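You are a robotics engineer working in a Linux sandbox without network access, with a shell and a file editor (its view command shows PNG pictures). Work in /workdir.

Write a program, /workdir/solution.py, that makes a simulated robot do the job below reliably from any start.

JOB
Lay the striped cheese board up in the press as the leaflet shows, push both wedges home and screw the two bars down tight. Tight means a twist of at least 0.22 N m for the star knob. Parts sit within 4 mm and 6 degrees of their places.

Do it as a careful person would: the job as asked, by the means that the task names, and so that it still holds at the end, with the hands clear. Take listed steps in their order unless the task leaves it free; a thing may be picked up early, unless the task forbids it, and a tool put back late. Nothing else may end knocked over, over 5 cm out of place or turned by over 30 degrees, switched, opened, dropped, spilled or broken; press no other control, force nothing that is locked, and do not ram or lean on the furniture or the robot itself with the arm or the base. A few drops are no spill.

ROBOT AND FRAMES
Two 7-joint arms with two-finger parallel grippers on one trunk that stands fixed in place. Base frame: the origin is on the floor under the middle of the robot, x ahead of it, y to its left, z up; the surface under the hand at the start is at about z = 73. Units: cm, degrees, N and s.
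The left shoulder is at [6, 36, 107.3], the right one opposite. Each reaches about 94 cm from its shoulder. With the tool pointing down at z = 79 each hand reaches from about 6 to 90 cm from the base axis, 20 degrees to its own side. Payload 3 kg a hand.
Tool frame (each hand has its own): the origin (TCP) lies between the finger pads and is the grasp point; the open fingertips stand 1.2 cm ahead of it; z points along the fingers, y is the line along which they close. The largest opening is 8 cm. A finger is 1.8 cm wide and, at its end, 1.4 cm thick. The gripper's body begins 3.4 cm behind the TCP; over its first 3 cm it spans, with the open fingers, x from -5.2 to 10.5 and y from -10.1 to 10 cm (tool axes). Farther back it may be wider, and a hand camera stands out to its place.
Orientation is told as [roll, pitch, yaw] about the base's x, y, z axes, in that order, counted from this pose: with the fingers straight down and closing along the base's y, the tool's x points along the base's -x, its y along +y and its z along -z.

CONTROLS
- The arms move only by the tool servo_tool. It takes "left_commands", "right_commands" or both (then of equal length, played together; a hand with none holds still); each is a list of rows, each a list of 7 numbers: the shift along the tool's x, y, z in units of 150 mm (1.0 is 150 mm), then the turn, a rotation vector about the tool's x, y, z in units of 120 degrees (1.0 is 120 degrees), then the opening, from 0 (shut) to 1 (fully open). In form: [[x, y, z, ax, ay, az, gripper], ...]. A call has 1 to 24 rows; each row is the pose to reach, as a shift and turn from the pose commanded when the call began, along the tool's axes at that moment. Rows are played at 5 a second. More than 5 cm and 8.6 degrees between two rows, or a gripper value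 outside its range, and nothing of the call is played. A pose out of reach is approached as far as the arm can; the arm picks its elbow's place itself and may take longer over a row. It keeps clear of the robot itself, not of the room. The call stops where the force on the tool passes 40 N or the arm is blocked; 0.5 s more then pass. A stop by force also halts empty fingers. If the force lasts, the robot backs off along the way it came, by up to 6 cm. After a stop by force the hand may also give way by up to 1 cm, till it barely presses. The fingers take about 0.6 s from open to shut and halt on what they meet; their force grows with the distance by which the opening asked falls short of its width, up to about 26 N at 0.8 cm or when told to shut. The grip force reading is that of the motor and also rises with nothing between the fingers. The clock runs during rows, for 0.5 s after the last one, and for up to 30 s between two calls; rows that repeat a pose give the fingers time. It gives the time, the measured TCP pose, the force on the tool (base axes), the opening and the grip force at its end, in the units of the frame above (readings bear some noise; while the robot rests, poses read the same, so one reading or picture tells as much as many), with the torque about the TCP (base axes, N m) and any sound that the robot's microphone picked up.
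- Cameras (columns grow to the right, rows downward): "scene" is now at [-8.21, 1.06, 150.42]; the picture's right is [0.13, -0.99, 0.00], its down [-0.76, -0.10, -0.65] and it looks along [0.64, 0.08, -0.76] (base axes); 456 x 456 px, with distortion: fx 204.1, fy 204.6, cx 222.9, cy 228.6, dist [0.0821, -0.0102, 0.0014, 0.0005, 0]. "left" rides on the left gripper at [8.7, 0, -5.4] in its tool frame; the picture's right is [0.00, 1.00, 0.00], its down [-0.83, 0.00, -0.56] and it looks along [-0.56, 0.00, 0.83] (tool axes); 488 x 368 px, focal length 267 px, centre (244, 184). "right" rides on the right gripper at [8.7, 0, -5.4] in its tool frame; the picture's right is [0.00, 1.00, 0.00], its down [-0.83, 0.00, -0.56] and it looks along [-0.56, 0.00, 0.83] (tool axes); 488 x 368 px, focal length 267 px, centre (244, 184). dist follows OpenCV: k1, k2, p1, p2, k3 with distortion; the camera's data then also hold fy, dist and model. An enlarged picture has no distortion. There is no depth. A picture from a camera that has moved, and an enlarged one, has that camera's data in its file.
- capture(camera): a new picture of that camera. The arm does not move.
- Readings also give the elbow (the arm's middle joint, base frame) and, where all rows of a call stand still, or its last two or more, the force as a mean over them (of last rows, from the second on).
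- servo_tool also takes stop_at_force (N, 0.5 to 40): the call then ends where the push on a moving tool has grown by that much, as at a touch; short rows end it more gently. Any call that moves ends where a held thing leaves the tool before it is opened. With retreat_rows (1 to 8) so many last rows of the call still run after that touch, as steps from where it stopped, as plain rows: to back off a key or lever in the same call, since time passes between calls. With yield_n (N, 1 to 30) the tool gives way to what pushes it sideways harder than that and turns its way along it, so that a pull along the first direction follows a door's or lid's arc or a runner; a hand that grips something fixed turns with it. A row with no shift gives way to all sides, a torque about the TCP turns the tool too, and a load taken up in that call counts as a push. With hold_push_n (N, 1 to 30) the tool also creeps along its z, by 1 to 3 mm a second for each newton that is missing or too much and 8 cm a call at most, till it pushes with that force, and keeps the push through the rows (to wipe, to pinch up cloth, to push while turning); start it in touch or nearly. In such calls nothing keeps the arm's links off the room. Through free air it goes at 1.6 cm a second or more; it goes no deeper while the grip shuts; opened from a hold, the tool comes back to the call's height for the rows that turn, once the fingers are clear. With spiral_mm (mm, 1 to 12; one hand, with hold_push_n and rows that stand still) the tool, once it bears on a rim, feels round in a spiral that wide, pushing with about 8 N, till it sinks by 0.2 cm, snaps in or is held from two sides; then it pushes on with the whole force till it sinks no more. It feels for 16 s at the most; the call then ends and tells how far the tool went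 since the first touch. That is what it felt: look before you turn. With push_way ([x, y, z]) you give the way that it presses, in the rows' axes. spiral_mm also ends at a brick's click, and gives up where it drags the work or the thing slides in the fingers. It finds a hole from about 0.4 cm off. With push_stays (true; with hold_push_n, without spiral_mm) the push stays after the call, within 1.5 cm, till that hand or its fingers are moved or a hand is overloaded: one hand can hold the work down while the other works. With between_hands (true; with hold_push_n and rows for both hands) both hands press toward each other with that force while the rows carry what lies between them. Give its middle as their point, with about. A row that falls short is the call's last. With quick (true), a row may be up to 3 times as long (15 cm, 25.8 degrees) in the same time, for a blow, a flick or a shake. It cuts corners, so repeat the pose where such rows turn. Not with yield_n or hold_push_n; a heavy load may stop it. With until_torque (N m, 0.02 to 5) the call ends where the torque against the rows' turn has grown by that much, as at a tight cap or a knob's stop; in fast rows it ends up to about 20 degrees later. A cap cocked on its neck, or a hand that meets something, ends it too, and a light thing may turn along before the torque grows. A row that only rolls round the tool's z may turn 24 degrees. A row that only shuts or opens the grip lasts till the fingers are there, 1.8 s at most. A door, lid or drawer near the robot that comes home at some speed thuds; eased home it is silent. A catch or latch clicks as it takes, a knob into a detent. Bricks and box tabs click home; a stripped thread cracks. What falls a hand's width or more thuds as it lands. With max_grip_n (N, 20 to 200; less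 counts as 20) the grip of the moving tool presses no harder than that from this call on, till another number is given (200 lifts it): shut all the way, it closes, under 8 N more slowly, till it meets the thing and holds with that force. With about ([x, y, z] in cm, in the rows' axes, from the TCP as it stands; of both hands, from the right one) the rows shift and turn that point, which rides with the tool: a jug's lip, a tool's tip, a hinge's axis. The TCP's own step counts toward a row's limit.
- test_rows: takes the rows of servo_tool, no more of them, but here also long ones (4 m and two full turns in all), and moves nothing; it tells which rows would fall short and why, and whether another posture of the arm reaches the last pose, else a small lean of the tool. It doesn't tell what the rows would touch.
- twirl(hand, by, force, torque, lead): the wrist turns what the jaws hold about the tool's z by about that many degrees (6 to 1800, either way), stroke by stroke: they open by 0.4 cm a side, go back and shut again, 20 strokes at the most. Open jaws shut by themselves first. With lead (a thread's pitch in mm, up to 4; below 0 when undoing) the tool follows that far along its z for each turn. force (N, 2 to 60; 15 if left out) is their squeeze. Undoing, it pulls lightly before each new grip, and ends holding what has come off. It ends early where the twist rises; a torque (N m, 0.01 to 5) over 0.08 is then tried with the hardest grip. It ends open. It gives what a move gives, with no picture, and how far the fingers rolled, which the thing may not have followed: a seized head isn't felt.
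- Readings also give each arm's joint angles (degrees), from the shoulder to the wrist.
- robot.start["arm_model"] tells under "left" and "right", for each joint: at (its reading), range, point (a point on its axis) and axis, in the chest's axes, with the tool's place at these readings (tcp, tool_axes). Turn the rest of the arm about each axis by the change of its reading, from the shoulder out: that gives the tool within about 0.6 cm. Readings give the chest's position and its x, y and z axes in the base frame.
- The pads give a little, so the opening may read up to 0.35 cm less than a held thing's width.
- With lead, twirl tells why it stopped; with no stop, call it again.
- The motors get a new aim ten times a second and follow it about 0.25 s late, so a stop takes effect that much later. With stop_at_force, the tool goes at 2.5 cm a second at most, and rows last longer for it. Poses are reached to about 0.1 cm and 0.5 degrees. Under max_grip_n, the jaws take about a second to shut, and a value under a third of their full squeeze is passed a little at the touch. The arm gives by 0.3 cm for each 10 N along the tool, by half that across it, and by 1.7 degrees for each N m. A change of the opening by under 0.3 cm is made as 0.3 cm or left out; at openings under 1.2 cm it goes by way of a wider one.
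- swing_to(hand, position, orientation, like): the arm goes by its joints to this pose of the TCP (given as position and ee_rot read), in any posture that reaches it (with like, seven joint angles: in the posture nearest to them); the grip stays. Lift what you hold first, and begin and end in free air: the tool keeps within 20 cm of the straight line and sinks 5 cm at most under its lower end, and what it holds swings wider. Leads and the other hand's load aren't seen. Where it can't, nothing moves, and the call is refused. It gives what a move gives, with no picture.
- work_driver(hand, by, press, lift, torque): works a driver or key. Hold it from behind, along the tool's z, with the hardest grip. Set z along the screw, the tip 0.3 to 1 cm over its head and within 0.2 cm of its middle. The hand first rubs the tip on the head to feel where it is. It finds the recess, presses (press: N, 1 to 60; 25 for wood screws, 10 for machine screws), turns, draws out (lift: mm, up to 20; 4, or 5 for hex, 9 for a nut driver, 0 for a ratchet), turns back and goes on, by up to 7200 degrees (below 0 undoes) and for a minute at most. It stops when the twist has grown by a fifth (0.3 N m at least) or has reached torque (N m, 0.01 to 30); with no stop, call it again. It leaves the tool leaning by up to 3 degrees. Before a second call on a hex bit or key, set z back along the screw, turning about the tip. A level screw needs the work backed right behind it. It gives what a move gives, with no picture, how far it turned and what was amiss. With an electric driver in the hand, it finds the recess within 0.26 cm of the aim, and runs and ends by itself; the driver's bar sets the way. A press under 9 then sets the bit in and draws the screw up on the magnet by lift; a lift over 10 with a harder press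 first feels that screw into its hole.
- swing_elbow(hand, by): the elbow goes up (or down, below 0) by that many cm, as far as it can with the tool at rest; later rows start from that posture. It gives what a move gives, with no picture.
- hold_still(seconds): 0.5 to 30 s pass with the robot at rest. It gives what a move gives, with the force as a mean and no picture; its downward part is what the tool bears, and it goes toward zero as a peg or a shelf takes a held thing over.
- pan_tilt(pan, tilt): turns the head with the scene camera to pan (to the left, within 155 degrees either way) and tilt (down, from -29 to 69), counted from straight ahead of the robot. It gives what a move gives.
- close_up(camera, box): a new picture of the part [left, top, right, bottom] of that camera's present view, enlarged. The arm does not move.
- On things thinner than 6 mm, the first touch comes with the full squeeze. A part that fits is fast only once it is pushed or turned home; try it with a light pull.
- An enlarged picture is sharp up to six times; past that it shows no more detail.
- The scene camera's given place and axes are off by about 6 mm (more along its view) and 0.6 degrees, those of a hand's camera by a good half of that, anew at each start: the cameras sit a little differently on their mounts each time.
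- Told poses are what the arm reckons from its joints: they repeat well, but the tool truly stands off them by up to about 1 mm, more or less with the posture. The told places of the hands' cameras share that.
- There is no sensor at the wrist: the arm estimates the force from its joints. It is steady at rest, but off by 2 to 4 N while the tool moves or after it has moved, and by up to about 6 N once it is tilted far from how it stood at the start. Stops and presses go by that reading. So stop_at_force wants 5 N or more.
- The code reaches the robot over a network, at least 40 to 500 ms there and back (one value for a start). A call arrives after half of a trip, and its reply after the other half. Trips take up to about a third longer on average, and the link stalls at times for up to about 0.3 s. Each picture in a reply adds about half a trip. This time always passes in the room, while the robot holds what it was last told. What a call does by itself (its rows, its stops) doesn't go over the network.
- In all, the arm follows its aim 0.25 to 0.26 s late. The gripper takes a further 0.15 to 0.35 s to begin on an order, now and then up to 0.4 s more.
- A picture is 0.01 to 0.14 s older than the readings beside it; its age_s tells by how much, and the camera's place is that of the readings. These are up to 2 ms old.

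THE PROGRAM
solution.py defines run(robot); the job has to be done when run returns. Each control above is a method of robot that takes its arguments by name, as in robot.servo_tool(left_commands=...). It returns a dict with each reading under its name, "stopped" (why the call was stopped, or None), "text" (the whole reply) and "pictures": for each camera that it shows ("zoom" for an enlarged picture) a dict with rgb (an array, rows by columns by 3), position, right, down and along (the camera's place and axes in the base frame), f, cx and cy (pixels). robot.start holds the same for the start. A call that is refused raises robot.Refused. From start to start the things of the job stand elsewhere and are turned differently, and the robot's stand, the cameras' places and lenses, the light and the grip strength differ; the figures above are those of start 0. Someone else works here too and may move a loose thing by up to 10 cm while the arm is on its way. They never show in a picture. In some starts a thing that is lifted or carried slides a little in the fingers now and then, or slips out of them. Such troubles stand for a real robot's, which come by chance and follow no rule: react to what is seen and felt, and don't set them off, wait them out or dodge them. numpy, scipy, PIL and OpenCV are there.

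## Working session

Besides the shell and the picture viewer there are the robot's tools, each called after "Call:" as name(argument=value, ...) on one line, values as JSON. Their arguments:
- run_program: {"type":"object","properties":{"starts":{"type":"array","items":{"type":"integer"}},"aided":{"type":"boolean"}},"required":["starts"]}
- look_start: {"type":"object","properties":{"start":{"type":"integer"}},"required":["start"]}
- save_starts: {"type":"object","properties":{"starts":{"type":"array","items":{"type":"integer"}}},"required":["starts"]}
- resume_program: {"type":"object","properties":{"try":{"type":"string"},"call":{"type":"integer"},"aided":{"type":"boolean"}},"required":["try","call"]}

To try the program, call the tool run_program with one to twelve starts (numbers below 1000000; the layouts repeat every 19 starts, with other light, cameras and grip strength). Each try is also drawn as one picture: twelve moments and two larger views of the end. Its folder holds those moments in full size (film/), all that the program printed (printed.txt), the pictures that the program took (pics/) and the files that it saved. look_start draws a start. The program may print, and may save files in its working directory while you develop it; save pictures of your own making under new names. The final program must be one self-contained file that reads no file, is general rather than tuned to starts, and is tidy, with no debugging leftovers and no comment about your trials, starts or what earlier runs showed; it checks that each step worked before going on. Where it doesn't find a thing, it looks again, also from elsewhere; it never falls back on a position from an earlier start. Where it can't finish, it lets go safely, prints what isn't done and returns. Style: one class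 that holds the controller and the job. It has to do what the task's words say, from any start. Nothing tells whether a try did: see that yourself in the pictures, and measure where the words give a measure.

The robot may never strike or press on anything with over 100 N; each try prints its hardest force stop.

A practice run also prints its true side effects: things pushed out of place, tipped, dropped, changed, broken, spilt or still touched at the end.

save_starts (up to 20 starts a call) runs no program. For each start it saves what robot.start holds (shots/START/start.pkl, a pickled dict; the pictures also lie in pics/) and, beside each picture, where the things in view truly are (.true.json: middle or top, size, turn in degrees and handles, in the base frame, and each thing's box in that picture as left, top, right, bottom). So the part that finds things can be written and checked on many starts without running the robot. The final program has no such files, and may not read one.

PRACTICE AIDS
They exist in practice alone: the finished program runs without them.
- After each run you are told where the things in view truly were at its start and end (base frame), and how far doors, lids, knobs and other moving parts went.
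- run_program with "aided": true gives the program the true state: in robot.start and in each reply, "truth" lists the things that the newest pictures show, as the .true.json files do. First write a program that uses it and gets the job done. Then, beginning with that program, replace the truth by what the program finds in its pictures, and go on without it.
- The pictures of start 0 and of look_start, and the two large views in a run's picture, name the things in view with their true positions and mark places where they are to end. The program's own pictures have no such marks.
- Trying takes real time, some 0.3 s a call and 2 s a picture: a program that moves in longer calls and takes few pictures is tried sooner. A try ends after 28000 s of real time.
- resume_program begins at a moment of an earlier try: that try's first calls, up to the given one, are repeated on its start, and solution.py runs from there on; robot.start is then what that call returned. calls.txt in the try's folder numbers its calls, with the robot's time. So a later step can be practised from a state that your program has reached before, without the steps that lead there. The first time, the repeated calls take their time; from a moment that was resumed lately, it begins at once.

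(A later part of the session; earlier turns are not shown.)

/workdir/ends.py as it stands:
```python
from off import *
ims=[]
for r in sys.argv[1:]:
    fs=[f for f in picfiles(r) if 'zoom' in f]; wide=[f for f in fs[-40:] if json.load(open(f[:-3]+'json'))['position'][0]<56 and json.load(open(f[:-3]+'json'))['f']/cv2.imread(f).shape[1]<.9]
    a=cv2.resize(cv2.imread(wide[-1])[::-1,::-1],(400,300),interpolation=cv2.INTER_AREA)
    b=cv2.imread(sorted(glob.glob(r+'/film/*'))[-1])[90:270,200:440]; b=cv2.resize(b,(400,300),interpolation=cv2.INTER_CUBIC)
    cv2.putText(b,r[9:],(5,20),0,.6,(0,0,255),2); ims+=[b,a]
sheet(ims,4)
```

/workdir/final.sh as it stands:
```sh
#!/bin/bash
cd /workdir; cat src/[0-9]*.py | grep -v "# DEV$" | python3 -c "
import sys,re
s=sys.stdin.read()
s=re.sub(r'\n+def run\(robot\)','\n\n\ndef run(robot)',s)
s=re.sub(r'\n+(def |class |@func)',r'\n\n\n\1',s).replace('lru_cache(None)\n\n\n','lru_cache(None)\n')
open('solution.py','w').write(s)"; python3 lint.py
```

Call:
run_program(starts=[158,200,201,202,203,204,205,206])

```text
start 158: the program ran to its end; ended at 148 s after 127 calls; force stops 0; side effects: none; picture: runs/040_start158/film.png
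truly, at the start (base frame, cm): brown hardwood strip middle [68.5, 18.8, 75.3], turned -91.0 degrees; cream hardwood strip middle [68.8, -25.6, 75.3], turned -89.0 degrees; red hardwood strip middle [69.1, 28.0, 75.3], turned -90.0 degrees; cream hardwood strip middle [68.5, 23.4, 75.3], turned -91.0 degrees; orange hardwood strip middle [68.8, -16.4, 75.3], turned -89.0 degrees; brown hardwood strip middle [69.1, -30.2, 75.3], turned -90.0 degrees; orange hardwood strip middle [68.5, 37.2, 75.3], turned -91.0 degrees; cream hardwood strip middle [68.8, -21.0, 75.3], turned -89.0 degrees; red hardwood strip middle [69.1, -34.8, 75.3], turned -90.0 degrees; cream hardwood strip middle [55.1, 30.3, 75.3], turned 0.0 degrees; brown hardwood strip middle [68.8, 32.6, 75.3], turned -89.0 degrees; oak wedge middle [81.2, -40.4, 76.5], turned 23.0 degrees; oak wedge middle [88.3, -38.7, 76.5], turned 81.0 degrees; clamping bar middle [46.7, 16.6, 75.1], turned 71.0 degrees; clamping bar middle [53.0, -28.8, 75.4], turned -90.0 degrees; star knob middle [84.8, 45.0, 75.3], turned 24.0 degrees
truly, at the end (base frame, cm): brown hardwood strip middle [68.5, 18.8, 75.3], turned -91.0 degrees; cream hardwood strip middle [68.8, -25.6, 75.3], turned -89.0 degrees; red hardwood strip middle [69.1, 28.0, 75.3], turned -90.0 degrees; cream hardwood strip middle [68.5, 23.4, 75.3], turned -91.0 degrees; orange hardwood strip middle [68.8, -16.4, 75.3], turned -89.0 degrees; brown hardwood strip middle [69.1, -30.2, 75.3], turned -90.0 degrees; orange hardwood strip middle [68.5, 37.2, 75.3], turned -91.0 degrees; cream hardwood strip middle [68.8, -21.0, 75.3], turned -89.0 degrees; red hardwood strip middle [69.1, -34.8, 75.3], turned -90.0 degrees; cream hardwood strip middle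 [55.1, 30.3, 75.3], turned 0.0 degrees; brown hardwood strip middle [68.8, 32.6, 75.3], turned -89.0 degrees; oak wedge middle [81.2, -40.4, 76.5], turned 23.0 degrees; oak wedge middle [88.3, -38.7, 76.5], turned 81.0 degrees; clamping bar middle [46.7, 16.6, 75.1], turned 71.0 degrees; clamping bar middle [53.0, -28.8, 75.4], turned -90.0 degrees; star knob middle [84.8, 45.0, 75.3], turned 24.0 degrees
Stopped: enough. Not done: brown strip, cream strip, red strip, cream strip, orange strip, brown strip, orange strip, cream strip, red strip, cream strip, brown strip, wedge, wedge, bar, bar, knob, knob, knob, knob, tightening.

start 200: the program ran to its end; ended at 168 s after 127 calls; force stops 0; side effects: none; picture: runs/040_start200/film.png
truly, at the start (base frame, cm): brown hardwood strip middle [68.5, 13.8, 75.3], turned -91.0 degrees; cream hardwood strip middle [68.8, -30.6, 75.3], turned -89.0 degrees; red hardwood strip middle [69.1, 23.0, 75.3], turned -90.0 degrees; cream hardwood strip middle [68.5, 18.4, 75.3], turned -91.0 degrees; orange hardwood strip middle [68.8, -21.4, 75.3], turned -89.0 degrees; brown hardwood strip middle [69.1, -35.2, 75.3], turned -90.0 degrees; orange hardwood strip middle [68.5, 32.2, 75.3], turned -91.0 degrees; cream hardwood strip middle [68.8, -26.0, 75.3], turned -89.0 degrees; red hardwood strip middle [69.1, -39.8, 75.3], turned -90.0 degrees; cream hardwood strip middle [68.5, 36.8, 75.3], turned -91.0 degrees; brown hardwood strip middle [68.8, 27.6, 75.3], turned -89.0 degrees; oak wedge middle [91.9, -35.9, 76.5], turned -119.0 degrees; oak wedge middle [86.3, -42.2, 76.5], turned 12.0 degrees; clamping bar middle [43.8, 22.0, 74.9], turned 70.0 degrees; clamping bar middle [46.0, -16.2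, 74.2], turned -87.0 degrees; star knob middle [91.8, 27.7, 75.3], turned 151.0 degrees
truly, at the end (base frame, cm): brown hardwood strip middle [68.5, 13.8, 75.3], turned -91.0 degrees; cream hardwood strip middle [68.8, -30.6, 75.3], turned -89.0 degrees; red hardwood strip middle [69.1, 23.0, 75.3], turned -90.0 degrees; cream hardwood strip middle [68.5, 18.4, 75.3], turned -91.0 degrees; orange hardwood strip middle [68.8, -21.4, 75.3], turned -89.0 degrees; brown hardwood strip middle [69.1, -35.2, 75.3], turned -90.0 degrees; orange hardwood strip middle [68.5, 32.2, 75.3], turned -91.0 degrees; cream hardwood strip middle [68.8, -26.0, 75.3], turned -89.0 degrees; red hardwood strip middle [69.1, -39.8, 75.3], turned -90.0 degrees; cream hardwood strip middle [68.5, 36.8, 75.3], turned -91.0 degrees; brown hardwood strip middle [68.8, 27.6, 75.3], turned -89.0 degrees; oak wedge middle [91.9, -35.9, 76.5], turned -119.0 degrees; oak wedge middle [86.3, -42.2, 76.5], turned 12.0 degrees; clamping bar middle [43.8, 22.0, 74.9], turned 70.0 degrees; clamping bar middle [46.0, -16.2, 74.2], turned -87.0 degrees; star knob middle [91.8, 27.7, 75.3], turned 151.0 degrees
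Stopped: enough. Not done: brown strip, cream strip, red strip, cream strip, orange strip, brown strip, orange strip, cream strip, red strip, cream strip, brown strip, wedge, wedge, bar, bar, knob, knob, knob, knob, tightening.

start 201: the program ran to its end; ended at 198 s after 132 calls; force stops 0; side effects: none; picture: runs/040_start201/film.png
truly, at the start (base frame, cm): brown hardwood strip middle [68.5, 23.8, 75.3], turned -91.0 degrees; cream hardwood strip middle [68.8, -20.6, 75.3], turned -89.0 degrees; red hardwood strip middle [69.1, 33.0, 75.3], turned -90.0 degrees; cream hardwood strip middle [68.5, 28.4, 75.3], turned -91.0 degrees; orange hardwood strip middle [68.8, -11.4, 75.3], turned -89.0 degrees; brown hardwood strip middle [69.1, -25.2, 75.3], turned -90.0 degrees; orange hardwood strip middle [68.5, 42.2, 75.3], turned -91.0 degrees; cream hardwood strip middle [68.8, -16.0, 75.3], turned -89.0 degrees; red hardwood strip middle [68.8, -31.4, 75.3], turned -105.0 degrees; cream hardwood strip middle [68.5, 46.8, 75.3], turned -91.0 degrees; brown hardwood strip middle [68.8, 37.6, 75.3], turned -89.0 degrees; oak wedge middle [87.3, -36.2, 76.5], turned 44.0 degrees; oak wedge middle [85.1, -23.0, 76.5], turned -3.0 degrees; clamping bar middle [46.9, 35.5, 75.2], turned 113.0 degrees; clamping bar middle [46.2, -16.4, 75.0], turned -102.0 degrees; star knob middle [91.9, 41.5, 75.3], turned 98.0 degrees
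truly, at the end (base frame, cm): brown hardwood strip middle [68.5, 23.8, 75.3], turned -91.0 degrees; cream hardwood strip middle [68.8, -20.6, 75.3], turned -89.0 degrees; red hardwood strip middle [69.1, 33.0, 75.3], turned -90.0 degrees; cream hardwood strip middle [68.5, 28.4, 75.3], turned -91.0 degrees; orange hardwood strip middle [68.8, -11.4, 75.3], turned -89.0 degrees; brown hardwood strip middle [69.1, -25.2, 75.3], turned -90.0 degrees; orange hardwood strip middle [68.5, 42.2, 75.3], turned -91.0 degrees; cream hardwood strip middle [68.8, -16.0, 75.3], turned -89.0 degrees; red hardwood strip middle [68.8, -31.4, 75.3], turned -105.0 degrees; cream hardwood strip middle [68.5, 46.8, 75.3], turned -91.0 degrees; brown hardwood strip middle [68.8, 37.6, 75.3], turned -89.0 degrees; oak wedge middle [87.3, -36.2, 76.5], turned 44.0 degrees; oak wedge middle [85.1, -23.0, 76.5], turned -3.0 degrees; clamping bar middle [46.9, 35.5, 75.2], turned 113.0 degrees; clamping bar middle [46.2, -16.4, 75.0], turned -102.0 degrees; star knob middle [91.9, 41.5, 75.3], turned 98.0 degrees
Stopped: enough. Not done: brown strip, cream strip, red strip, cream strip, orange strip, brown strip, orange strip, cream strip, red strip, cream strip, brown strip, wedge, wedge, bar, bar, knob, knob, knob, knob, tightening.

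start 202: the program ran to its end; ended at 129 s after 127 calls; force stops 0; side effects: none; picture: runs/040_start202/film.png
truly, at the start (base frame, cm): brown hardwood strip middle [68.5, 23.8, 75.3], turned -91.0 degrees; cream hardwood strip middle [68.8, -20.6, 75.3], turned -89.0 degrees; red hardwood strip middle [69.1, 33.0, 75.3], turned -90.0 degrees; cream hardwood strip middle [50.1, 39.4, 75.3], turned 152.0 degrees; orange hardwood strip middle [68.8, -11.4, 75.3], turned -89.0 degrees; brown hardwood strip middle [55.3, -27.3, 75.3], turned -180.0 degrees; orange hardwood strip middle [68.5, 42.2, 75.3], turned -91.0 degrees; cream hardwood strip middle [68.8, -16.0, 75.3], turned -89.0 degrees; red hardwood strip middle [69.1, -29.8, 75.3], turned -90.0 degrees; cream hardwood strip middle [68.5, 46.8, 75.3], turned -91.0 degrees; brown hardwood strip middle [68.8, 37.6, 75.3], turned -89.0 degrees; oak wedge middle [85.2, -29.2, 76.5], turned -117.0 degrees; oak wedge middle [93.4, -27.1, 76.5], turned 136.0 degrees; clamping bar middle [43.1, 13.6, 75.0], turned -126.0 degrees; clamping bar middle [43.3, -18.8, 74.2], turned 100.0 degrees; star knob middle [91.8, 46.2, 75.3], turned 158.0 degrees
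truly, at the end (base frame, cm): brown hardwood strip middle [68.5, 23.8, 75.3], turned -91.0 degrees; cream hardwood strip middle [68.8, -20.6, 75.3], turned -89.0 degrees; red hardwood strip middle [69.1, 33.0, 75.3], turned -90.0 degrees; cream hardwood strip middle [50.1, 39.4, 75.3], turned 152.0 degrees; orange hardwood strip middle [68.8, -11.4, 75.3], turned -89.0 degrees; brown hardwood strip middle [55.3, -27.3, 75.3], turned -180.0 degrees; orange hardwood strip middle [68.5, 42.2, 75.3], turned -91.0 degrees; cream hardwood strip middle [68.8, -16.0, 75.3], turned -89.0 degrees; red hardwood strip middle [69.1, -29.8, 75.3], turned -90.0 degrees; cream hardwood strip middle [68.5, 46.8, 75.3], turned -91.0 degrees; brown hardwood strip middle [68.8, 37.6, 75.3], turned -89.0 degrees; oak wedge middle [85.2, -29.2, 76.5], turned -117.0 degrees; oak wedge middle [93.4, -27.1, 76.5], turned 136.0 degrees; clamping bar middle [43.1, 13.6, 75.0], turned -126.0 degrees; clamping bar middle [43.3, -18.8, 74.2], turned 100.0 degrees; star knob middle [91.8, 46.2, 75.3], turned 158.0 degrees
Stopped: enough. Not done: brown strip, cream strip, red strip, cream strip, orange strip, brown strip, orange strip, cream strip, red strip, cream strip, brown strip, wedge, wedge, bar, bar, knob, knob, knob, knob, tightening.

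start 203: the program ran to its end; ended at 183 s after 132 calls; force stops 0; side effects: none; picture: runs/040_start203/film.png
truly, at the start (base frame, cm): brown hardwood strip middle [63.1, 16.9, 75.3], turned -80.0 degrees; cream hardwood strip middle [68.8, -30.6, 75.3], turned -89.0 degrees; red hardwood strip middle [69.1, 23.0, 75.3], turned -90.0 degrees; cream hardwood strip middle [46.0, 18.3, 73.7], turned 89.0 degrees; orange hardwood strip middle [68.8, -21.4, 75.3], turned -89.0 degrees; brown hardwood strip middle [69.1, -35.2, 75.3], turned -90.0 degrees; orange hardwood strip middle [68.5, 32.2, 75.3], turned -91.0 degrees; cream hardwood strip middle [68.8, -26.0, 75.3], turned -89.0 degrees; red hardwood strip middle [69.1, -39.8, 75.3], turned -90.0 degrees; cream hardwood strip middle [68.5, 36.8, 75.3], turned -91.0 degrees; brown hardwood strip middle [70.3, 26.7, 75.3], turned 93.0 degrees; oak wedge middle [82.7, -44.7, 76.5], turned -102.0 degrees; oak wedge middle [86.1, -32.5, 76.5], turned -7.0 degrees; clamping bar middle [43.1, 12.5, 74.2], turned -89.0 degrees; clamping bar middle [46.0, -23.1, 74.2], turned 91.0 degrees; star knob middle [88.3, 39.5, 75.3], turned -57.0 degrees
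truly, at the end (base frame, cm): brown hardwood strip middle [63.1, 16.9, 75.3], turned -80.0 degrees; cream hardwood strip middle [68.8, -30.6, 75.3], turned -89.0 degrees; red hardwood strip middle [69.1, 23.0, 75.3], turned -90.0 degrees; cream hardwood strip middle [46.0, 18.3, 73.7], turned 89.0 degrees; orange hardwood strip middle [68.8, -21.4, 75.3], turned -89.0 degrees; brown hardwood strip middle [69.1, -35.2, 75.3], turned -90.0 degrees; orange hardwood strip middle [68.5, 32.2, 75.3], turned -91.0 degrees; cream hardwood strip middle [68.8, -26.0, 75.3], turned -89.0 degrees; red hardwood strip middle [69.1, -39.8, 75.3], turned -90.0 degrees; cream hardwood strip middle [68.5, 36.8, 75.3], turned -91.0 degrees; brown hardwood strip middle [70.3, 26.7, 75.3], turned 93.0 degrees; oak wedge middle [82.7, -44.7, 76.5], turned -102.0 degrees; oak wedge middle [86.1, -32.5, 76.5], turned -7.0 degrees; clamping bar middle [43.1, 12.5, 74.2], turned -89.0 degrees; clamping bar middle [46.0, -23.1, 74.2], turned 91.0 degrees; star knob middle [88.3, 39.5, 75.3], turned -57.0 degrees
Stopped: enough. Not done: brown strip, cream strip, red strip, cream strip, orange strip, brown strip, orange strip, cream strip, red strip, cream strip, brown strip, wedge, wedge, bar, bar, knob, knob, knob, knob, tightening.

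start 204: the program ran to its end; ended at 149 s after 127 calls; force stops 0; side effects: none; picture: runs/040_start204/film.png
truly, at the start (base frame, cm): brown hardwood strip middle [68.5, 23.8, 75.3], turned -91.0 degrees; cream hardwood strip middle [68.8, -20.6, 75.3], turned -89.0 degrees; red hardwood strip middle [44.0, 38.7, 73.7], turned 158.0 degrees; cream hardwood strip middle [68.5, 28.4, 75.3], turned -91.0 degrees; orange hardwood strip middle [68.8, -11.4, 75.3], turned -89.0 degrees; brown hardwood strip middle [69.1, -25.2, 75.3], turned -90.0 degrees; orange hardwood strip middle [68.5, 42.2, 75.3], turned -91.0 degrees; cream hardwood strip middle [68.8, -16.0, 75.3], turned -89.0 degrees; red hardwood strip middle [70.9, -33.4, 75.3], turned 69.0 degrees; cream hardwood strip middle [68.5, 46.8, 75.3], turned -91.0 degrees; brown hardwood strip middle [68.8, 37.6, 75.3], turned -89.0 degrees; oak wedge middle [92.5, -21.8, 76.5], turned 93.0 degrees; oak wedge middle [86.3, -30.3, 76.5], turned -136.0 degrees; clamping bar middle [53.0, 36.2, 75.4], turned -90.0 degrees; clamping bar middle [53.0, -23.8, 75.4], turned -90.0 degrees; star knob middle [91.1, 47.5, 75.3], turned -8.0 degrees
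truly, at the end (base frame, cm): brown hardwood strip middle [68.5, 23.8, 75.3], turned -91.0 degrees; cream hardwood strip middle [68.8, -20.6, 75.3], turned -89.0 degrees; red hardwood strip middle [44.0, 38.7, 73.7], turned 158.0 degrees; cream hardwood strip middle [68.5, 28.4, 75.3], turned -91.0 degrees; orange hardwood strip middle [68.8, -11.4, 75.3], turned -89.0 degrees; brown hardwood strip middle [69.1, -25.2, 75.3], turned -90.0 degrees; orange hardwood strip middle [68.5, 42.2, 75.3], turned -91.0 degrees; cream hardwood strip middle [68.8, -16.0, 75.3], turned -89.0 degrees; red hardwood strip middle [70.9, -33.4, 75.3], turned 69.0 degrees; cream hardwood strip middle [68.5, 46.8, 75.3], turned -91.0 degrees; brown hardwood strip middle [68.8, 37.6, 75.3], turned -89.0 degrees; oak wedge middle [92.5, -21.8, 76.5], turned 93.0 degrees; oak wedge middle [86.3, -30.3, 76.5], turned -136.0 degrees; clamping bar middle [53.0, 36.2, 75.4], turned -90.0 degrees; clamping bar middle [53.0, -23.8, 75.4], turned -90.0 degrees; star knob middle [91.1, 47.5, 75.3], turned -8.0 degrees
Stopped: enough. Not done: brown strip, cream strip, red strip, cream strip, orange strip, brown strip, orange strip, cream strip, red strip, cream strip, brown strip, wedge, wedge, bar, bar, knob, knob, knob, knob, tightening.

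start 205: the program ran to its end; ended at 180 s after 127 calls; force stops 0; side effects: none; picture: runs/040_start205/film.png
truly, at the start (base frame, cm): brown hardwood strip middle [68.5, 18.8, 75.3], turned -91.0 degrees; cream hardwood strip middle [68.8, -25.6, 75.3], turned -89.0 degrees; red hardwood strip middle [69.1, 28.0, 75.3], turned -90.0 degrees; cream hardwood strip middle [44.5, 28.4, 74.7], turned -159.0 degrees; orange hardwood strip middle [68.8, -16.4, 75.3], turned -89.0 degrees; brown hardwood strip middle [69.1, -30.2, 75.3], turned -90.0 degrees; orange hardwood strip middle [68.5, 37.2, 75.3], turned -91.0 degrees; cream hardwood strip middle [68.8, -21.0, 75.3], turned -89.0 degrees; red hardwood strip middle [69.1, -34.8, 75.3], turned -90.0 degrees; cream hardwood strip middle [68.5, 41.8, 75.3], turned -91.0 degrees; brown hardwood strip middle [68.8, 32.6, 75.3], turned -89.0 degrees; oak wedge middle [89.7, -30.6, 76.5], turned -99.0 degrees; oak wedge middle [84.4, -41.8, 76.5], turned -140.0 degrees; clamping bar middle [44.0, 0.6, 74.3], turned 95.0 degrees; clamping bar middle [53.0, -28.8, 75.4], turned -90.0 degrees; star knob middle [94.0, 32.9, 75.3], turned -147.0 degrees
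truly, at the end (base frame, cm): brown hardwood strip middle [68.5, 18.8, 75.3], turned -91.0 degrees; cream hardwood strip middle [68.8, -25.6, 75.3], turned -89.0 degrees; red hardwood strip middle [69.1, 28.0, 75.3], turned -90.0 degrees; cream hardwood strip middle [44.5, 28.4, 74.7], turned -159.0 degrees; orange hardwood strip middle [68.8, -16.4, 75.3], turned -89.0 degrees; brown hardwood strip middle [69.1, -30.2, 75.3], turned -90.0 degrees; orange hardwood strip middle [68.5, 37.2, 75.3], turned -91.0 degrees; cream hardwood strip middle [68.8, -21.0, 75.3], turned -89.0 degrees; red hardwood strip middle [69.1, -34.8, 75.3], turned -90.0 degrees; cream hardwood strip middle [68.5, 41.8, 75.3], turned -91.0 degrees; brown hardwood strip middle [68.8, 32.6, 75.3], turned -89.0 degrees; oak wedge middle [89.7, -30.6, 76.5], turned -99.0 degrees; oak wedge middle [84.4, -41.8, 76.5], turned -140.0 degrees; clamping bar middle [44.0, 0.6, 74.3], turned 95.0 degrees; clamping bar middle [53.0, -28.8, 75.4], turned -90.0 degrees; star knob middle [94.0, 32.9, 75.3], turned -147.0 degrees
Stopped: enough. Not done: brown strip, cream strip, red strip, cream strip, orange strip, brown strip, orange strip, cream strip, red strip, cream strip, brown strip, wedge, wedge, bar, bar, knob, knob, knob, knob, tightening.

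start 206: the program ran to its end; ended at 148 s after 127 calls; force stops 0; side effects: none; picture: runs/040_start206/film.png
truly, at the start (base frame, cm): brown hardwood strip middle [68.5, 23.8, 75.3], turned -91.0 degrees; cream hardwood strip middle [68.8, -20.6, 75.3], turned -89.0 degrees; red hardwood strip middle [69.1, 33.0, 75.3], turned -90.0 degrees; cream hardwood strip middle [68.5, 28.4, 75.3], turned -91.0 degrees; orange hardwood strip middle [68.8, -11.4, 75.3], turned -89.0 degrees; brown hardwood strip middle [69.1, -25.2, 75.3], turned -90.0 degrees; orange hardwood strip middle [68.5, 42.2, 75.3], turned -91.0 degrees; cream hardwood strip middle [68.8, -16.0, 75.3], turned -89.0 degrees; red hardwood strip middle [69.1, -29.8, 75.3], turned -90.0 degrees; cream hardwood strip middle [68.5, 46.8, 75.3], turned -91.0 degrees; brown hardwood strip middle [68.8, 37.6, 75.3], turned -89.0 degrees; oak wedge middle [84.5, -24.8, 76.5], turned 91.0 degrees; oak wedge middle [79.5, -34.0, 76.5], turned 98.0 degrees; clamping bar middle [49.3, 27.7, 75.4], turned -84.0 degrees; clamping bar middle [47.0, -9.3, 75.1], turned -106.0 degrees; star knob middle [84.3, 46.2, 75.3], turned -90.0 degrees
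truly, at the end (base frame, cm): brown hardwood strip middle [68.5, 23.8, 75.3], turned -91.0 degrees; cream hardwood strip middle [68.8, -20.6, 75.3], turned -89.0 degrees; red hardwood strip middle [69.1, 33.0, 75.3], turned -90.0 degrees; cream hardwood strip middle [68.5, 28.4, 75.3], turned -91.0 degrees; orange hardwood strip middle [68.8, -11.4, 75.3], turned -89.0 degrees; brown hardwood strip middle [69.1, -25.2, 75.3], turned -90.0 degrees; orange hardwood strip middle [68.5, 42.2, 75.3], turned -91.0 degrees; cream hardwood strip middle [68.8, -16.0, 75.3], turned -89.0 degrees; red hardwood strip middle [69.1, -29.8, 75.3], turned -90.0 degrees; cream hardwood strip middle [68.5, 46.8, 75.3], turned -91.0 degrees; brown hardwood strip middle [68.8, 37.6, 75.3], turned -89.0 degrees; oak wedge middle [84.5, -24.8, 76.5], turned 91.0 degrees; oak wedge middle [79.5, -34.0, 76.5], turned 98.0 degrees; clamping bar middle [49.3, 27.7, 75.4], turned -84.0 degrees; clamping bar middle [47.0, -9.3, 75.1], turned -106.0 degrees; star knob middle [84.3, 46.2, 75.3], turned -90.0 degrees
Stopped: enough. Not done: brown strip, cream strip, red strip, cream strip, orange strip, brown strip, orange strip, cream strip, red strip, cream strip, brown strip, wedge, wedge, bar, bar, knob, knob, knob, knob, tightening.
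```

```bash
cd /workdir; python3 chk.py 040; cp -r src src_040; ./final.sh; df -h /workdir | tail -1
```

```text
158 cal 0.83 0.81 press [66.2  1.3 76.9] 0.1 edge 102 leaf 2806 insp 0 miss []     
200 cal 0.79 0.77 press [66.3 -3.8 76.9] 0.0 edge 102 leaf 2850 insp 0 miss []     
201 cal 0.81 0.74 press [66.2  6.2 76.9] -0.0 edge 102 leaf 3225 insp 1 miss []     
202 cal 0.76 0.76 press [66.3  6.3 76.9] 0.0 edge 102 leaf 3225 insp 0 miss []     
203 cal 0.84 0.79 press [66.3 -3.8 76.9] -0.0 edge 102 leaf 2850 insp 1 miss []     
204 cal 0.83 0.84 press [66.3  6.3 76.9] 0.0 edge 102 leaf 3225 insp 0 miss [] BAD [('brown', [68.8, 37.6, 74.6], 0.63)]   
205 cal 0.82 0.84 press [66.3  1.2 76.9] -0.0 edge 102 leaf 2562 insp 0 miss []     
206 cal 0.81 0.81 press [66.3  6.1 76.9] 0.0 edge 102 leaf 3225 insp 0 miss []     
ARGS 2075 patience
ARGS 2160 patience
ARGS 2184 patience
unused ['__init__']
long []
/dev/vda        252G  8.8G   73G  11% /
```

Call:
run_program(starts=[159,160,161,162,163,164,165,177])

```text
start 159: the program ran to its end; ended at 2204 s after 1017 calls; force stops 1, the hardest at 40 N; side effects: none; picture: runs/041_start159/film.png
truly, at the start (base frame, cm): brown hardwood strip middle [68.5, 23.8, 75.3], turned -91.0 degrees; cream hardwood strip middle [76.5, -22.9, 75.3], turned -90.0 degrees; red hardwood strip middle [69.1, 33.0, 75.3], turned -90.0 degrees; cream hardwood strip middle [68.5, 28.4, 75.3], turned -91.0 degrees; orange hardwood strip middle [68.8, -11.4, 75.3], turned -89.0 degrees; brown hardwood strip middle [74.4, -35.9, 75.3], turned -92.0 degrees; orange hardwood strip middle [68.5, 42.2, 75.3], turned -91.0 degrees; cream hardwood strip middle [68.8, -16.0, 75.3], turned -89.0 degrees; red hardwood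 strip middle [69.1, -29.8, 75.3], turned -90.0 degrees; cream hardwood strip middle [68.5, 46.8, 75.3], turned -91.0 degrees; brown hardwood strip middle [68.8, 37.6, 75.3], turned -89.0 degrees; oak wedge middle [85.5, -29.8, 76.5], turned -83.0 degrees; oak wedge middle [92.7, -27.0, 76.5], turned -60.0 degrees; clamping bar middle [53.0, 36.2, 75.4], turned -90.0 degrees; clamping bar middle [44.1, -23.5, 75.1], turned -136.0 degrees; star knob middle [90.3, 36.5, 75.3], turned 14.0 degrees
truly, at the end (base frame, cm): brown hardwood strip middle [66.1, 7.5, 78.0], turned -89.0 degrees; cream hardwood strip middle [66.2, 0.7, 78.0], turned -89.0 degrees; red hardwood strip middle [66.0, 12.9, 78.0], turned -89.0 degrees; cream hardwood strip middle [66.0, 14.3, 78.0], turned -89.0 degrees; orange hardwood strip middle [66.2, 5.3, 78.0], turned -89.0 degrees; brown hardwood strip middle [66.2, -1.1, 78.0], turned 91.0 degrees; orange hardwood strip middle [66.1, 9.7, 78.0], turned -89.0 degrees; cream hardwood strip middle [66.1, 11.5, 78.0], turned -89.0 degrees; red hardwood strip middle [66.2, 2.1, 78.0], turned -89.0 degrees; cream hardwood strip middle [66.1, 3.5, 78.0], turned -89.0 degrees; brown hardwood strip middle [66.1, 16.1, 78.0], turned -89.0 degrees; oak wedge middle [69.6, -3.7, 79.2], turned -89.0 degrees; oak wedge middle [63.0, -3.7, 79.2], turned -90.0 degrees; clamping bar middle [74.3, 6.1, 80.3], turned -90.0 degrees; clamping bar middle [57.9, 6.0, 80.3], turned -89.0 degrees; star knob middle [57.8, 18.2, 82.6], turned -34.0 degrees
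Trying again: the brown is not where it was
Trying again: the knob is not where it was

start 160: the program ran to its end; ended at 2140 s after 959 calls; force stops 1, the hardest at 40 N; side effects: none; picture: runs/041_start160/film.png
truly, at the start (base frame, cm): brown hardwood strip middle [45.7, 26.4, 74.1], turned -2.0 degrees; cream hardwood strip middle [68.8, -20.6, 75.3], turned -89.0 degrees; red hardwood strip middle [69.1, 33.0, 75.3], turned -90.0 degrees; cream hardwood strip middle [68.5, 28.4, 75.3], turned -91.0 degrees; orange hardwood strip middle [68.8, -11.4, 75.3], turned -89.0 degrees; brown hardwood strip middle [67.1, -29.6, 75.3], turned -87.0 degrees; orange hardwood strip middle [68.5, 42.2, 75.3], turned -91.0 degrees; cream hardwood strip middle [68.8, -16.0, 75.3], turned -89.0 degrees; red hardwood strip middle [44.4, -15.6, 74.1], turned 5.0 degrees; cream hardwood strip middle [68.5, 46.8, 75.3], turned -91.0 degrees; brown hardwood strip middle [68.8, 37.6, 75.3], turned -89.0 degrees; oak wedge middle [83.4, -36.7, 76.5], turned 69.0 degrees; oak wedge middle [84.2, -23.2, 76.5], turned -80.0 degrees; clamping bar middle [53.0, 36.2, 75.4], turned -90.0 degrees; clamping bar middle [53.0, -23.8, 75.4], turned -90.0 degrees; star knob middle [91.2, 43.9, 75.3], turned -86.0 degrees
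truly, at the end (base frame, cm): brown hardwood strip middle [66.2, -1.0, 78.0], turned 90.0 degrees; cream hardwood strip middle [66.2, 3.6, 78.0], turned -90.0 degrees; red hardwood strip middle [66.0, 13.0, 78.0], turned -90.0 degrees; cream hardwood strip middle [66.1, 14.4, 78.0], turned -90.0 degrees; orange hardwood strip middle [66.1, 5.4, 78.0], turned -90.0 degrees; brown hardwood strip middle [66.1, 7.6, 78.0], turned -90.0 degrees; orange hardwood strip middle [66.0, 9.8, 78.0], turned -90.0 degrees; cream hardwood strip middle [66.1, 11.6, 78.0], turned -90.0 degrees; red hardwood strip middle [66.1, 2.2, 78.0], turned -90.0 degrees; cream hardwood strip middle [66.1, 0.8, 78.0], turned -90.0 degrees; brown hardwood strip middle [66.1, 16.2, 78.0], turned -90.0 degrees; oak wedge middle [62.9, -3.6, 79.2], turned -90.0 degrees; oak wedge middle [69.5, -3.6, 79.2], turned -90.0 degrees; clamping bar middle [57.8, 6.0, 80.3], turned -90.0 degrees; clamping bar middle [74.3, 6.3, 80.3], turned -90.0 degrees; star knob middle [57.9, 18.3, 82.6], turned 149.0 degrees

start 161: the program ran to its end; ended at 2409 s after 927 calls; force stops 0; side effects: none; picture: runs/041_start161/film.png
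truly, at the start (base frame, cm): brown hardwood strip middle [68.5, 23.8, 75.3], turned -91.0 degrees; cream hardwood strip middle [68.8, -20.6, 75.3], turned -89.0 degrees; red hardwood strip middle [69.1, 33.0, 75.3], turned -90.0 degrees; cream hardwood strip middle [68.5, 28.4, 75.3], turned -91.0 degrees; orange hardwood strip middle [68.8, -11.4, 75.3], turned -89.0 degrees; brown hardwood strip middle [69.1, -25.2, 75.3], turned -90.0 degrees; orange hardwood strip middle [68.5, 42.2, 75.3], turned -91.0 degrees; cream hardwood strip middle [68.8, -16.0, 75.3], turned -89.0 degrees; red hardwood strip middle [63.1, -31.2, 75.3], turned -79.0 degrees; cream hardwood strip middle [46.2, 36.0, 74.1], turned 6.0 degrees; brown hardwood strip middle [68.8, 37.6, 75.3], turned -89.0 degrees; oak wedge middle [83.7, -23.4, 76.5], turned -78.0 degrees; oak wedge middle [85.1, -31.2, 76.5], turned 168.0 degrees; clamping bar middle [53.0, 36.2, 75.4], turned -90.0 degrees; clamping bar middle [43.2, -15.7, 74.7], turned 107.0 degrees; star knob middle [83.3, 49.3, 75.3], turned -45.0 degrees
truly, at the end (base frame, cm): brown hardwood strip middle [66.2, -0.9, 78.0], turned -90.0 degrees; cream hardwood strip middle [66.3, 3.7, 78.0], turned -90.0 degrees; red hardwood strip middle [66.3, 13.1, 78.0], turned -90.0 degrees; cream hardwood strip middle [66.3, 14.5, 78.0], turned -90.0 degrees; orange hardwood strip middle [66.2, 5.5, 78.0], turned -90.0 degrees; brown hardwood strip middle [66.2, 7.7, 78.0], turned -90.0 degrees; orange hardwood strip middle [66.2, 9.9, 78.0], turned -90.0 degrees; cream hardwood strip middle [66.2, 11.7, 78.0], turned -90.0 degrees; red hardwood strip middle [66.2, 2.3, 78.0], turned -90.0 degrees; cream hardwood strip middle [66.2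, 0.9, 78.0], turned 90.0 degrees; brown hardwood strip middle [66.2, 16.3, 78.0], turned -90.0 degrees; oak wedge middle [62.9, -3.5, 79.2], turned -90.0 degrees; oak wedge middle [69.5, -3.5, 79.2], turned -90.0 degrees; clamping bar middle [74.3, 6.3, 80.3], turned -90.0 degrees; clamping bar middle [58.0, 6.3, 80.3], turned 90.0 degrees; star knob middle [74.5, 18.4, 82.6], turned 148.0 degrees

start 162: the program ran to its end; ended at 2632 s after 1080 calls; force stops 0; side effects: none; picture: runs/041_start162/film.png
truly, at the start (base frame, cm): brown hardwood strip middle [68.5, 13.8, 75.3], turned -91.0 degrees; cream hardwood strip middle [68.8, -30.6, 75.3], turned -89.0 degrees; red hardwood strip middle [69.1, 23.0, 75.3], turned -90.0 degrees; cream hardwood strip middle [68.5, 18.4, 75.3], turned -91.0 degrees; orange hardwood strip middle [68.8, -21.4, 75.3], turned -89.0 degrees; brown hardwood strip middle [69.1, -35.2, 75.3], turned -90.0 degrees; orange hardwood strip middle [68.5, 32.2, 75.3], turned -91.0 degrees; cream hardwood strip middle [68.8, -26.0, 75.3], turned -89.0 degrees; red hardwood strip middle [69.1, -39.8, 75.3], turned -90.0 degrees; cream hardwood strip middle [68.5, 36.8, 75.3], turned -91.0 degrees; brown hardwood strip middle [68.8, 27.6, 75.3], turned -89.0 degrees; oak wedge middle [91.9, -35.9, 76.5], turned -119.0 degrees; oak wedge middle [86.2, -42.2, 76.5], turned 12.0 degrees; clamping bar middle [43.8, 22.0, 74.9], turned 70.0 degrees; clamping bar middle [46.0, -16.2, 74.2], turned -87.0 degrees; star knob middle [91.8, 27.7, 75.3], turned 151.0 degrees
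truly, at the end (base frame, cm): brown hardwood strip middle [66.1, -10.9, 78.0], turned -90.0 degrees; cream hardwood strip middle [66.1, -6.3, 78.0], turned -90.0 degrees; red hardwood strip middle [66.1, 3.1, 78.0], turned -90.0 degrees; cream hardwood strip middle [66.0, 4.5, 78.0], turned -90.0 degrees; orange hardwood strip middle [66.0, -4.5, 78.0], turned -90.0 degrees; brown hardwood strip middle [66.0, -2.3, 78.0], turned -90.0 degrees; orange hardwood strip middle [66.1, -0.1, 78.0], turned -90.0 degrees; cream hardwood strip middle [66.0, 1.7, 78.0], turned -90.0 degrees; red hardwood strip middle [66.1, -7.7, 78.0], turned -90.0 degrees; cream hardwood strip middle [66.2, -9.1, 78.0], turned -90.0 degrees; brown hardwood strip middle [66.0, 6.3, 78.0], turned -90.0 degrees; oak wedge middle [62.9, -13.6, 79.2], turned -90.0 degrees; oak wedge middle [69.5, -13.5, 79.2], turned -90.0 degrees; clamping bar middle [74.2, -3.7, 80.3], turned 90.0 degrees; clamping bar middle [57.8, -3.8, 80.3], turned -90.0 degrees; star knob middle [58.0, -16.1, 82.6], turned 115.0 degrees
Trying again: the brown slipped out
Trying again: stopped in row 5 (left hand): the held thing left the tool; the commanded pose is now the measured one
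Trying again: the brown slipped out
Trying again: stopped in row 6 (right hand): the held thing left the tool; the commanded pose is now the measured one
Trying again: the red is not where it was

start 163: the program ran to its end; ended at 3425 s after 1729 calls; force stops 0; side effects: none; picture: runs/041_start163/film.png
truly, at the start (base frame, cm): brown hardwood strip middle [68.5, 23.8, 75.3], turned -91.0 degrees; cream hardwood strip middle [68.8, -20.6, 75.3], turned -89.0 degrees; red hardwood strip middle [69.1, 33.0, 75.3], turned -90.0 degrees; cream hardwood strip middle [68.5, 28.4, 75.3], turned -91.0 degrees; orange hardwood strip middle [68.8, -11.4, 75.3], turned -89.0 degrees; brown hardwood strip middle [69.1, -25.2, 75.3], turned -90.0 degrees; orange hardwood strip middle [68.5, 42.2, 75.3], turned -91.0 degrees; cream hardwood strip middle [68.8, -16.0, 75.3], turned -89.0 degrees; red hardwood strip middle [68.8, -31.4, 75.3], turned -105.0 degrees; cream hardwood strip middle [68.5, 46.8, 75.3], turned -91.0 degrees; brown hardwood strip middle [68.8, 37.6, 75.3], turned -89.0 degrees; oak wedge middle [87.4, -36.1, 76.5], turned 44.0 degrees; oak wedge middle [85.2, -23.0, 76.5], turned -3.0 degrees; clamping bar middle [46.9, 35.6, 75.2], turned 113.0 degrees; clamping bar middle [46.2, -16.4, 75.0], turned -102.0 degrees; star knob middle [91.9, 41.5, 75.3], turned 99.0 degrees
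truly, at the end (base frame, cm): brown hardwood strip middle [66.0, -0.9, 78.0], turned -90.0 degrees; cream hardwood strip middle [66.0, 3.7, 78.0], turned -90.0 degrees; red hardwood strip middle [66.0, 13.1, 78.0], turned -90.0 degrees; cream hardwood strip middle [66.1, 14.5, 78.0], turned -90.0 degrees; orange hardwood strip middle [66.1, 5.5, 78.0], turned -90.0 degrees; brown hardwood strip middle [66.0, 7.7, 78.0], turned -90.0 degrees; orange hardwood strip middle [66.1, 9.9, 78.0], turned -90.0 degrees; cream hardwood strip middle [66.1, 11.7, 78.0], turned -90.0 degrees; red hardwood strip middle [66.1, 2.3, 78.0], turned -90.0 degrees; cream hardwood strip middle [66.1, 0.9, 78.0], turned -90.0 degrees; brown hardwood strip middle [66.1, 16.3, 78.0], turned -90.0 degrees; oak wedge middle [62.7, -3.6, 79.2], turned -90.0 degrees; oak wedge middle [69.3, -3.6, 79.2], turned -90.0 degrees; clamping bar middle [57.7, 6.1, 80.3], turned 90.0 degrees; clamping bar middle [74.1, 6.2, 80.3], turned -90.0 degrees; star knob middle [74.2, -6.1, 82.6], turned 179.0 degrees
Trying again: the fingers find no room round the knob

start 164: the program ran to its end; ended at 2359 s after 1044 calls; force stops 1, the hardest at 40 N; side effects: none; picture: runs/041_start164/film.png
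truly, at the start (base frame, cm): brown hardwood strip middle [68.5, 23.8, 75.3], turned -91.0 degrees; cream hardwood strip middle [68.8, -20.6, 75.3], turned -89.0 degrees; red hardwood strip middle [69.1, 33.0, 75.3], turned -90.0 degrees; cream hardwood strip middle [50.1, 39.4, 75.3], turned 152.0 degrees; orange hardwood strip middle [68.8, -11.4, 75.3], turned -89.0 degrees; brown hardwood strip middle [55.3, -27.3, 75.3], turned -180.0 degrees; orange hardwood strip middle [68.5, 42.2, 75.3], turned -91.0 degrees; cream hardwood strip middle [68.8, -16.0, 75.3], turned -89.0 degrees; red hardwood strip middle [69.1, -29.8, 75.3], turned -90.0 degrees; cream hardwood strip middle [68.5, 46.8, 75.3], turned -91.0 degrees; brown hardwood strip middle [68.8, 37.6, 75.3], turned -89.0 degrees; oak wedge middle [85.2, -29.2, 76.5], turned -117.0 degrees; oak wedge middle [93.4, -27.1, 76.5], turned 136.0 degrees; clamping bar middle [43.1, 13.6, 75.0], turned -126.0 degrees; clamping bar middle [43.3, -18.8, 74.2], turned 100.0 degrees; star knob middle [91.0, 37.5, 75.3], turned -69.0 degrees
truly, at the end (base frame, cm): brown hardwood strip middle [66.1, -0.8, 78.0], turned -90.0 degrees; cream hardwood strip middle [66.2, 3.8, 78.0], turned -90.0 degrees; red hardwood strip middle [66.1, 13.2, 78.0], turned -90.0 degrees; cream hardwood strip middle [66.2, 1.0, 78.0], turned -90.0 degrees; orange hardwood strip middle [66.1, 5.6, 78.0], turned -90.0 degrees; brown hardwood strip middle [66.0, 7.8, 78.0], turned 90.0 degrees; orange hardwood strip middle [66.0, 10.0, 78.0], turned -90.0 degrees; cream hardwood strip middle [66.1, 14.6, 78.0], turned -90.0 degrees; red hardwood strip middle [66.0, 2.4, 78.0], turned -90.0 degrees; cream hardwood strip middle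 [66.0, 11.8, 78.0], turned -90.0 degrees; brown hardwood strip middle [66.1, 16.4, 78.0], turned -90.0 degrees; oak wedge middle [69.4, -3.5, 79.2], turned -90.0 degrees; oak wedge middle [62.8, -3.5, 79.2], turned -90.0 degrees; clamping bar middle [74.2, 6.4, 80.3], turned -90.0 degrees; clamping bar middle [57.8, 6.2, 80.3], turned 90.0 degrees; star knob middle [57.9, 18.5, 82.6], turned 134.0 degrees
Trying again: the knob is stuck
Trying again: the right arm falls short
Trying again: the right arm falls short
Trying again: the right arm falls short

start 165: the program ran to its end; ended at 2281 s after 1055 calls; force stops 0; side effects: none; picture: runs/041_start165/film.png
truly, at the start (base frame, cm): brown hardwood strip middle [63.1, 16.9, 75.3], turned -80.0 degrees; cream hardwood strip middle [68.8, -30.6, 75.3], turned -89.0 degrees; red hardwood strip middle [69.1, 23.0, 75.3], turned -90.0 degrees; cream hardwood strip middle [46.0, 18.3, 73.7], turned 89.0 degrees; orange hardwood strip middle [68.8, -21.4, 75.3], turned -89.0 degrees; brown hardwood strip middle [69.1, -35.2, 75.3], turned -90.0 degrees; orange hardwood strip middle [68.5, 32.2, 75.3], turned -91.0 degrees; cream hardwood strip middle [68.8, -26.0, 75.3], turned -89.0 degrees; red hardwood strip middle [69.1, -39.8, 75.3], turned -90.0 degrees; cream hardwood strip middle [68.5, 36.8, 75.3], turned -91.0 degrees; brown hardwood strip middle [70.3, 26.7, 75.3], turned 93.0 degrees; oak wedge middle [82.7, -44.7, 76.5], turned -102.0 degrees; oak wedge middle [86.1, -32.5, 76.5], turned -7.0 degrees; clamping bar middle [43.1, 12.5, 74.2], turned -89.0 degrees; clamping bar middle [46.0, -23.1, 74.2], turned 91.0 degrees; star knob middle [88.3, 39.5, 75.3], turned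 -57.0 degrees
truly, at the end (base frame, cm): brown hardwood strip middle [66.1, 6.3, 78.0], turned 90.0 degrees; cream hardwood strip middle [66.0, 1.7, 78.0], turned -90.0 degrees; red hardwood strip middle [66.1, -7.8, 78.0], turned 90.0 degrees; cream hardwood strip middle [66.2, -9.2, 78.0], turned 90.0 degrees; orange hardwood strip middle [66.1, -4.6, 78.0], turned -90.0 degrees; brown hardwood strip middle [66.1, -2.4, 78.0], turned 90.0 degrees; orange hardwood strip middle [66.1, -0.1, 78.0], turned -90.0 degrees; cream hardwood strip middle [66.1, 4.5, 78.0], turned -90.0 degrees; red hardwood strip middle [66.0, 3.1, 78.0], turned -90.0 degrees; cream hardwood strip middle [66.2, -6.4, 78.0], turned -90.0 degrees; brown hardwood strip middle [66.1, -11.0, 78.0], turned 90.0 degrees; oak wedge middle [69.5, -13.6, 79.2], turned -90.0 degrees; oak wedge middle [62.9, -13.6, 79.2], turned -90.0 degrees; clamping bar middle [74.2, -3.9, 80.3], turned -90.0 degrees; clamping bar middle [57.8, -3.8, 80.3], turned 90.0 degrees; star knob middle [74.4, -16.0, 82.6], turned 107.0 degrees
Trying again: stopped in row 6 (right hand): the held thing left the tool; the commanded pose is now the measured one

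start 177: the program ran to its end; ended at 2048 s after 964 calls; force stops 0; side effects: none; picture: runs/041_start177/film.png
truly, at the start (base frame, cm): brown hardwood strip middle [68.5, 18.8, 75.3], turned -91.0 degrees; cream hardwood strip middle [68.8, -25.6, 75.3], turned -89.0 degrees; red hardwood strip middle [69.1, 28.0, 75.3], turned -90.0 degrees; cream hardwood strip middle [68.5, 23.4, 75.3], turned -91.0 degrees; orange hardwood strip middle [68.8, -16.4, 75.3], turned -89.0 degrees; brown hardwood strip middle [69.1, -30.2, 75.3], turned -90.0 degrees; orange hardwood strip middle [68.5, 37.2, 75.3], turned -91.0 degrees; cream hardwood strip middle [68.8, -21.0, 75.3], turned -89.0 degrees; red hardwood strip middle [69.1, -34.8, 75.3], turned -90.0 degrees; cream hardwood strip middle [55.1, 30.3, 75.3], turned 0.0 degrees; brown hardwood strip middle [68.8, 32.6, 75.3], turned -89.0 degrees; oak wedge middle [81.2, -40.4, 76.5], turned 23.0 degrees; oak wedge middle [88.3, -38.7, 76.5], turned 81.0 degrees; clamping bar middle [46.7, 16.6, 75.1], turned 71.0 degrees; clamping bar middle [53.0, -28.8, 75.4], turned -90.0 degrees; star knob middle [84.8, 45.0, 75.3], turned 24.0 degrees
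truly, at the end (base frame, cm): brown hardwood strip middle [66.1, -5.9, 78.0], turned -90.0 degrees; cream hardwood strip middle [66.2, -4.1, 78.0], turned -90.0 degrees; red hardwood strip middle [66.1, 8.1, 78.0], turned -90.0 degrees; cream hardwood strip middle [66.1, 9.5, 78.0], turned -90.0 degrees; orange hardwood strip middle [66.0, 0.5, 78.0], turned -90.0 degrees; brown hardwood strip middle [66.1, 2.7, 78.0], turned -90.0 degrees; orange hardwood strip middle [66.1, 4.9, 78.0], turned -90.0 degrees; cream hardwood strip middle [66.1, -1.3, 78.0], turned -90.0 degrees; red hardwood strip middle [66.2, -2.7, 78.0], turned -90.0 degrees; cream hardwood strip middle [66.1, 6.7, 78.0], turned 90.0 degrees; brown hardwood strip middle [66.1, 11.3, 78.0], turned -90.0 degrees; oak wedge middle [69.4, -8.6, 79.2], turned -90.0 degrees; oak wedge middle [62.8, -8.6, 79.2], turned -91.0 degrees; clamping bar middle [57.8, 1.2, 80.3], turned 90.0 degrees; clamping bar middle [74.3, 1.1, 80.3], turned -90.0 degrees; star knob middle [74.4, 13.3, 82.6], turned -150.0 degrees
Trying again: the knob is not where it was
```

```bash
cd /workdir && ls runs | tail -12 && python3 ends.py runs/041_* && wc solution.py && md5sum solution.py
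```

```text
040_start203
040_start204
040_start205
040_start206
041_start159
041_start160
041_start161
041_start162
041_start163
041_start164
041_start165
041_start177
  2203  13475 114531 solution.py
24ba28a6b8dc6a7e49e04c1e683a7e18  solution.py
```

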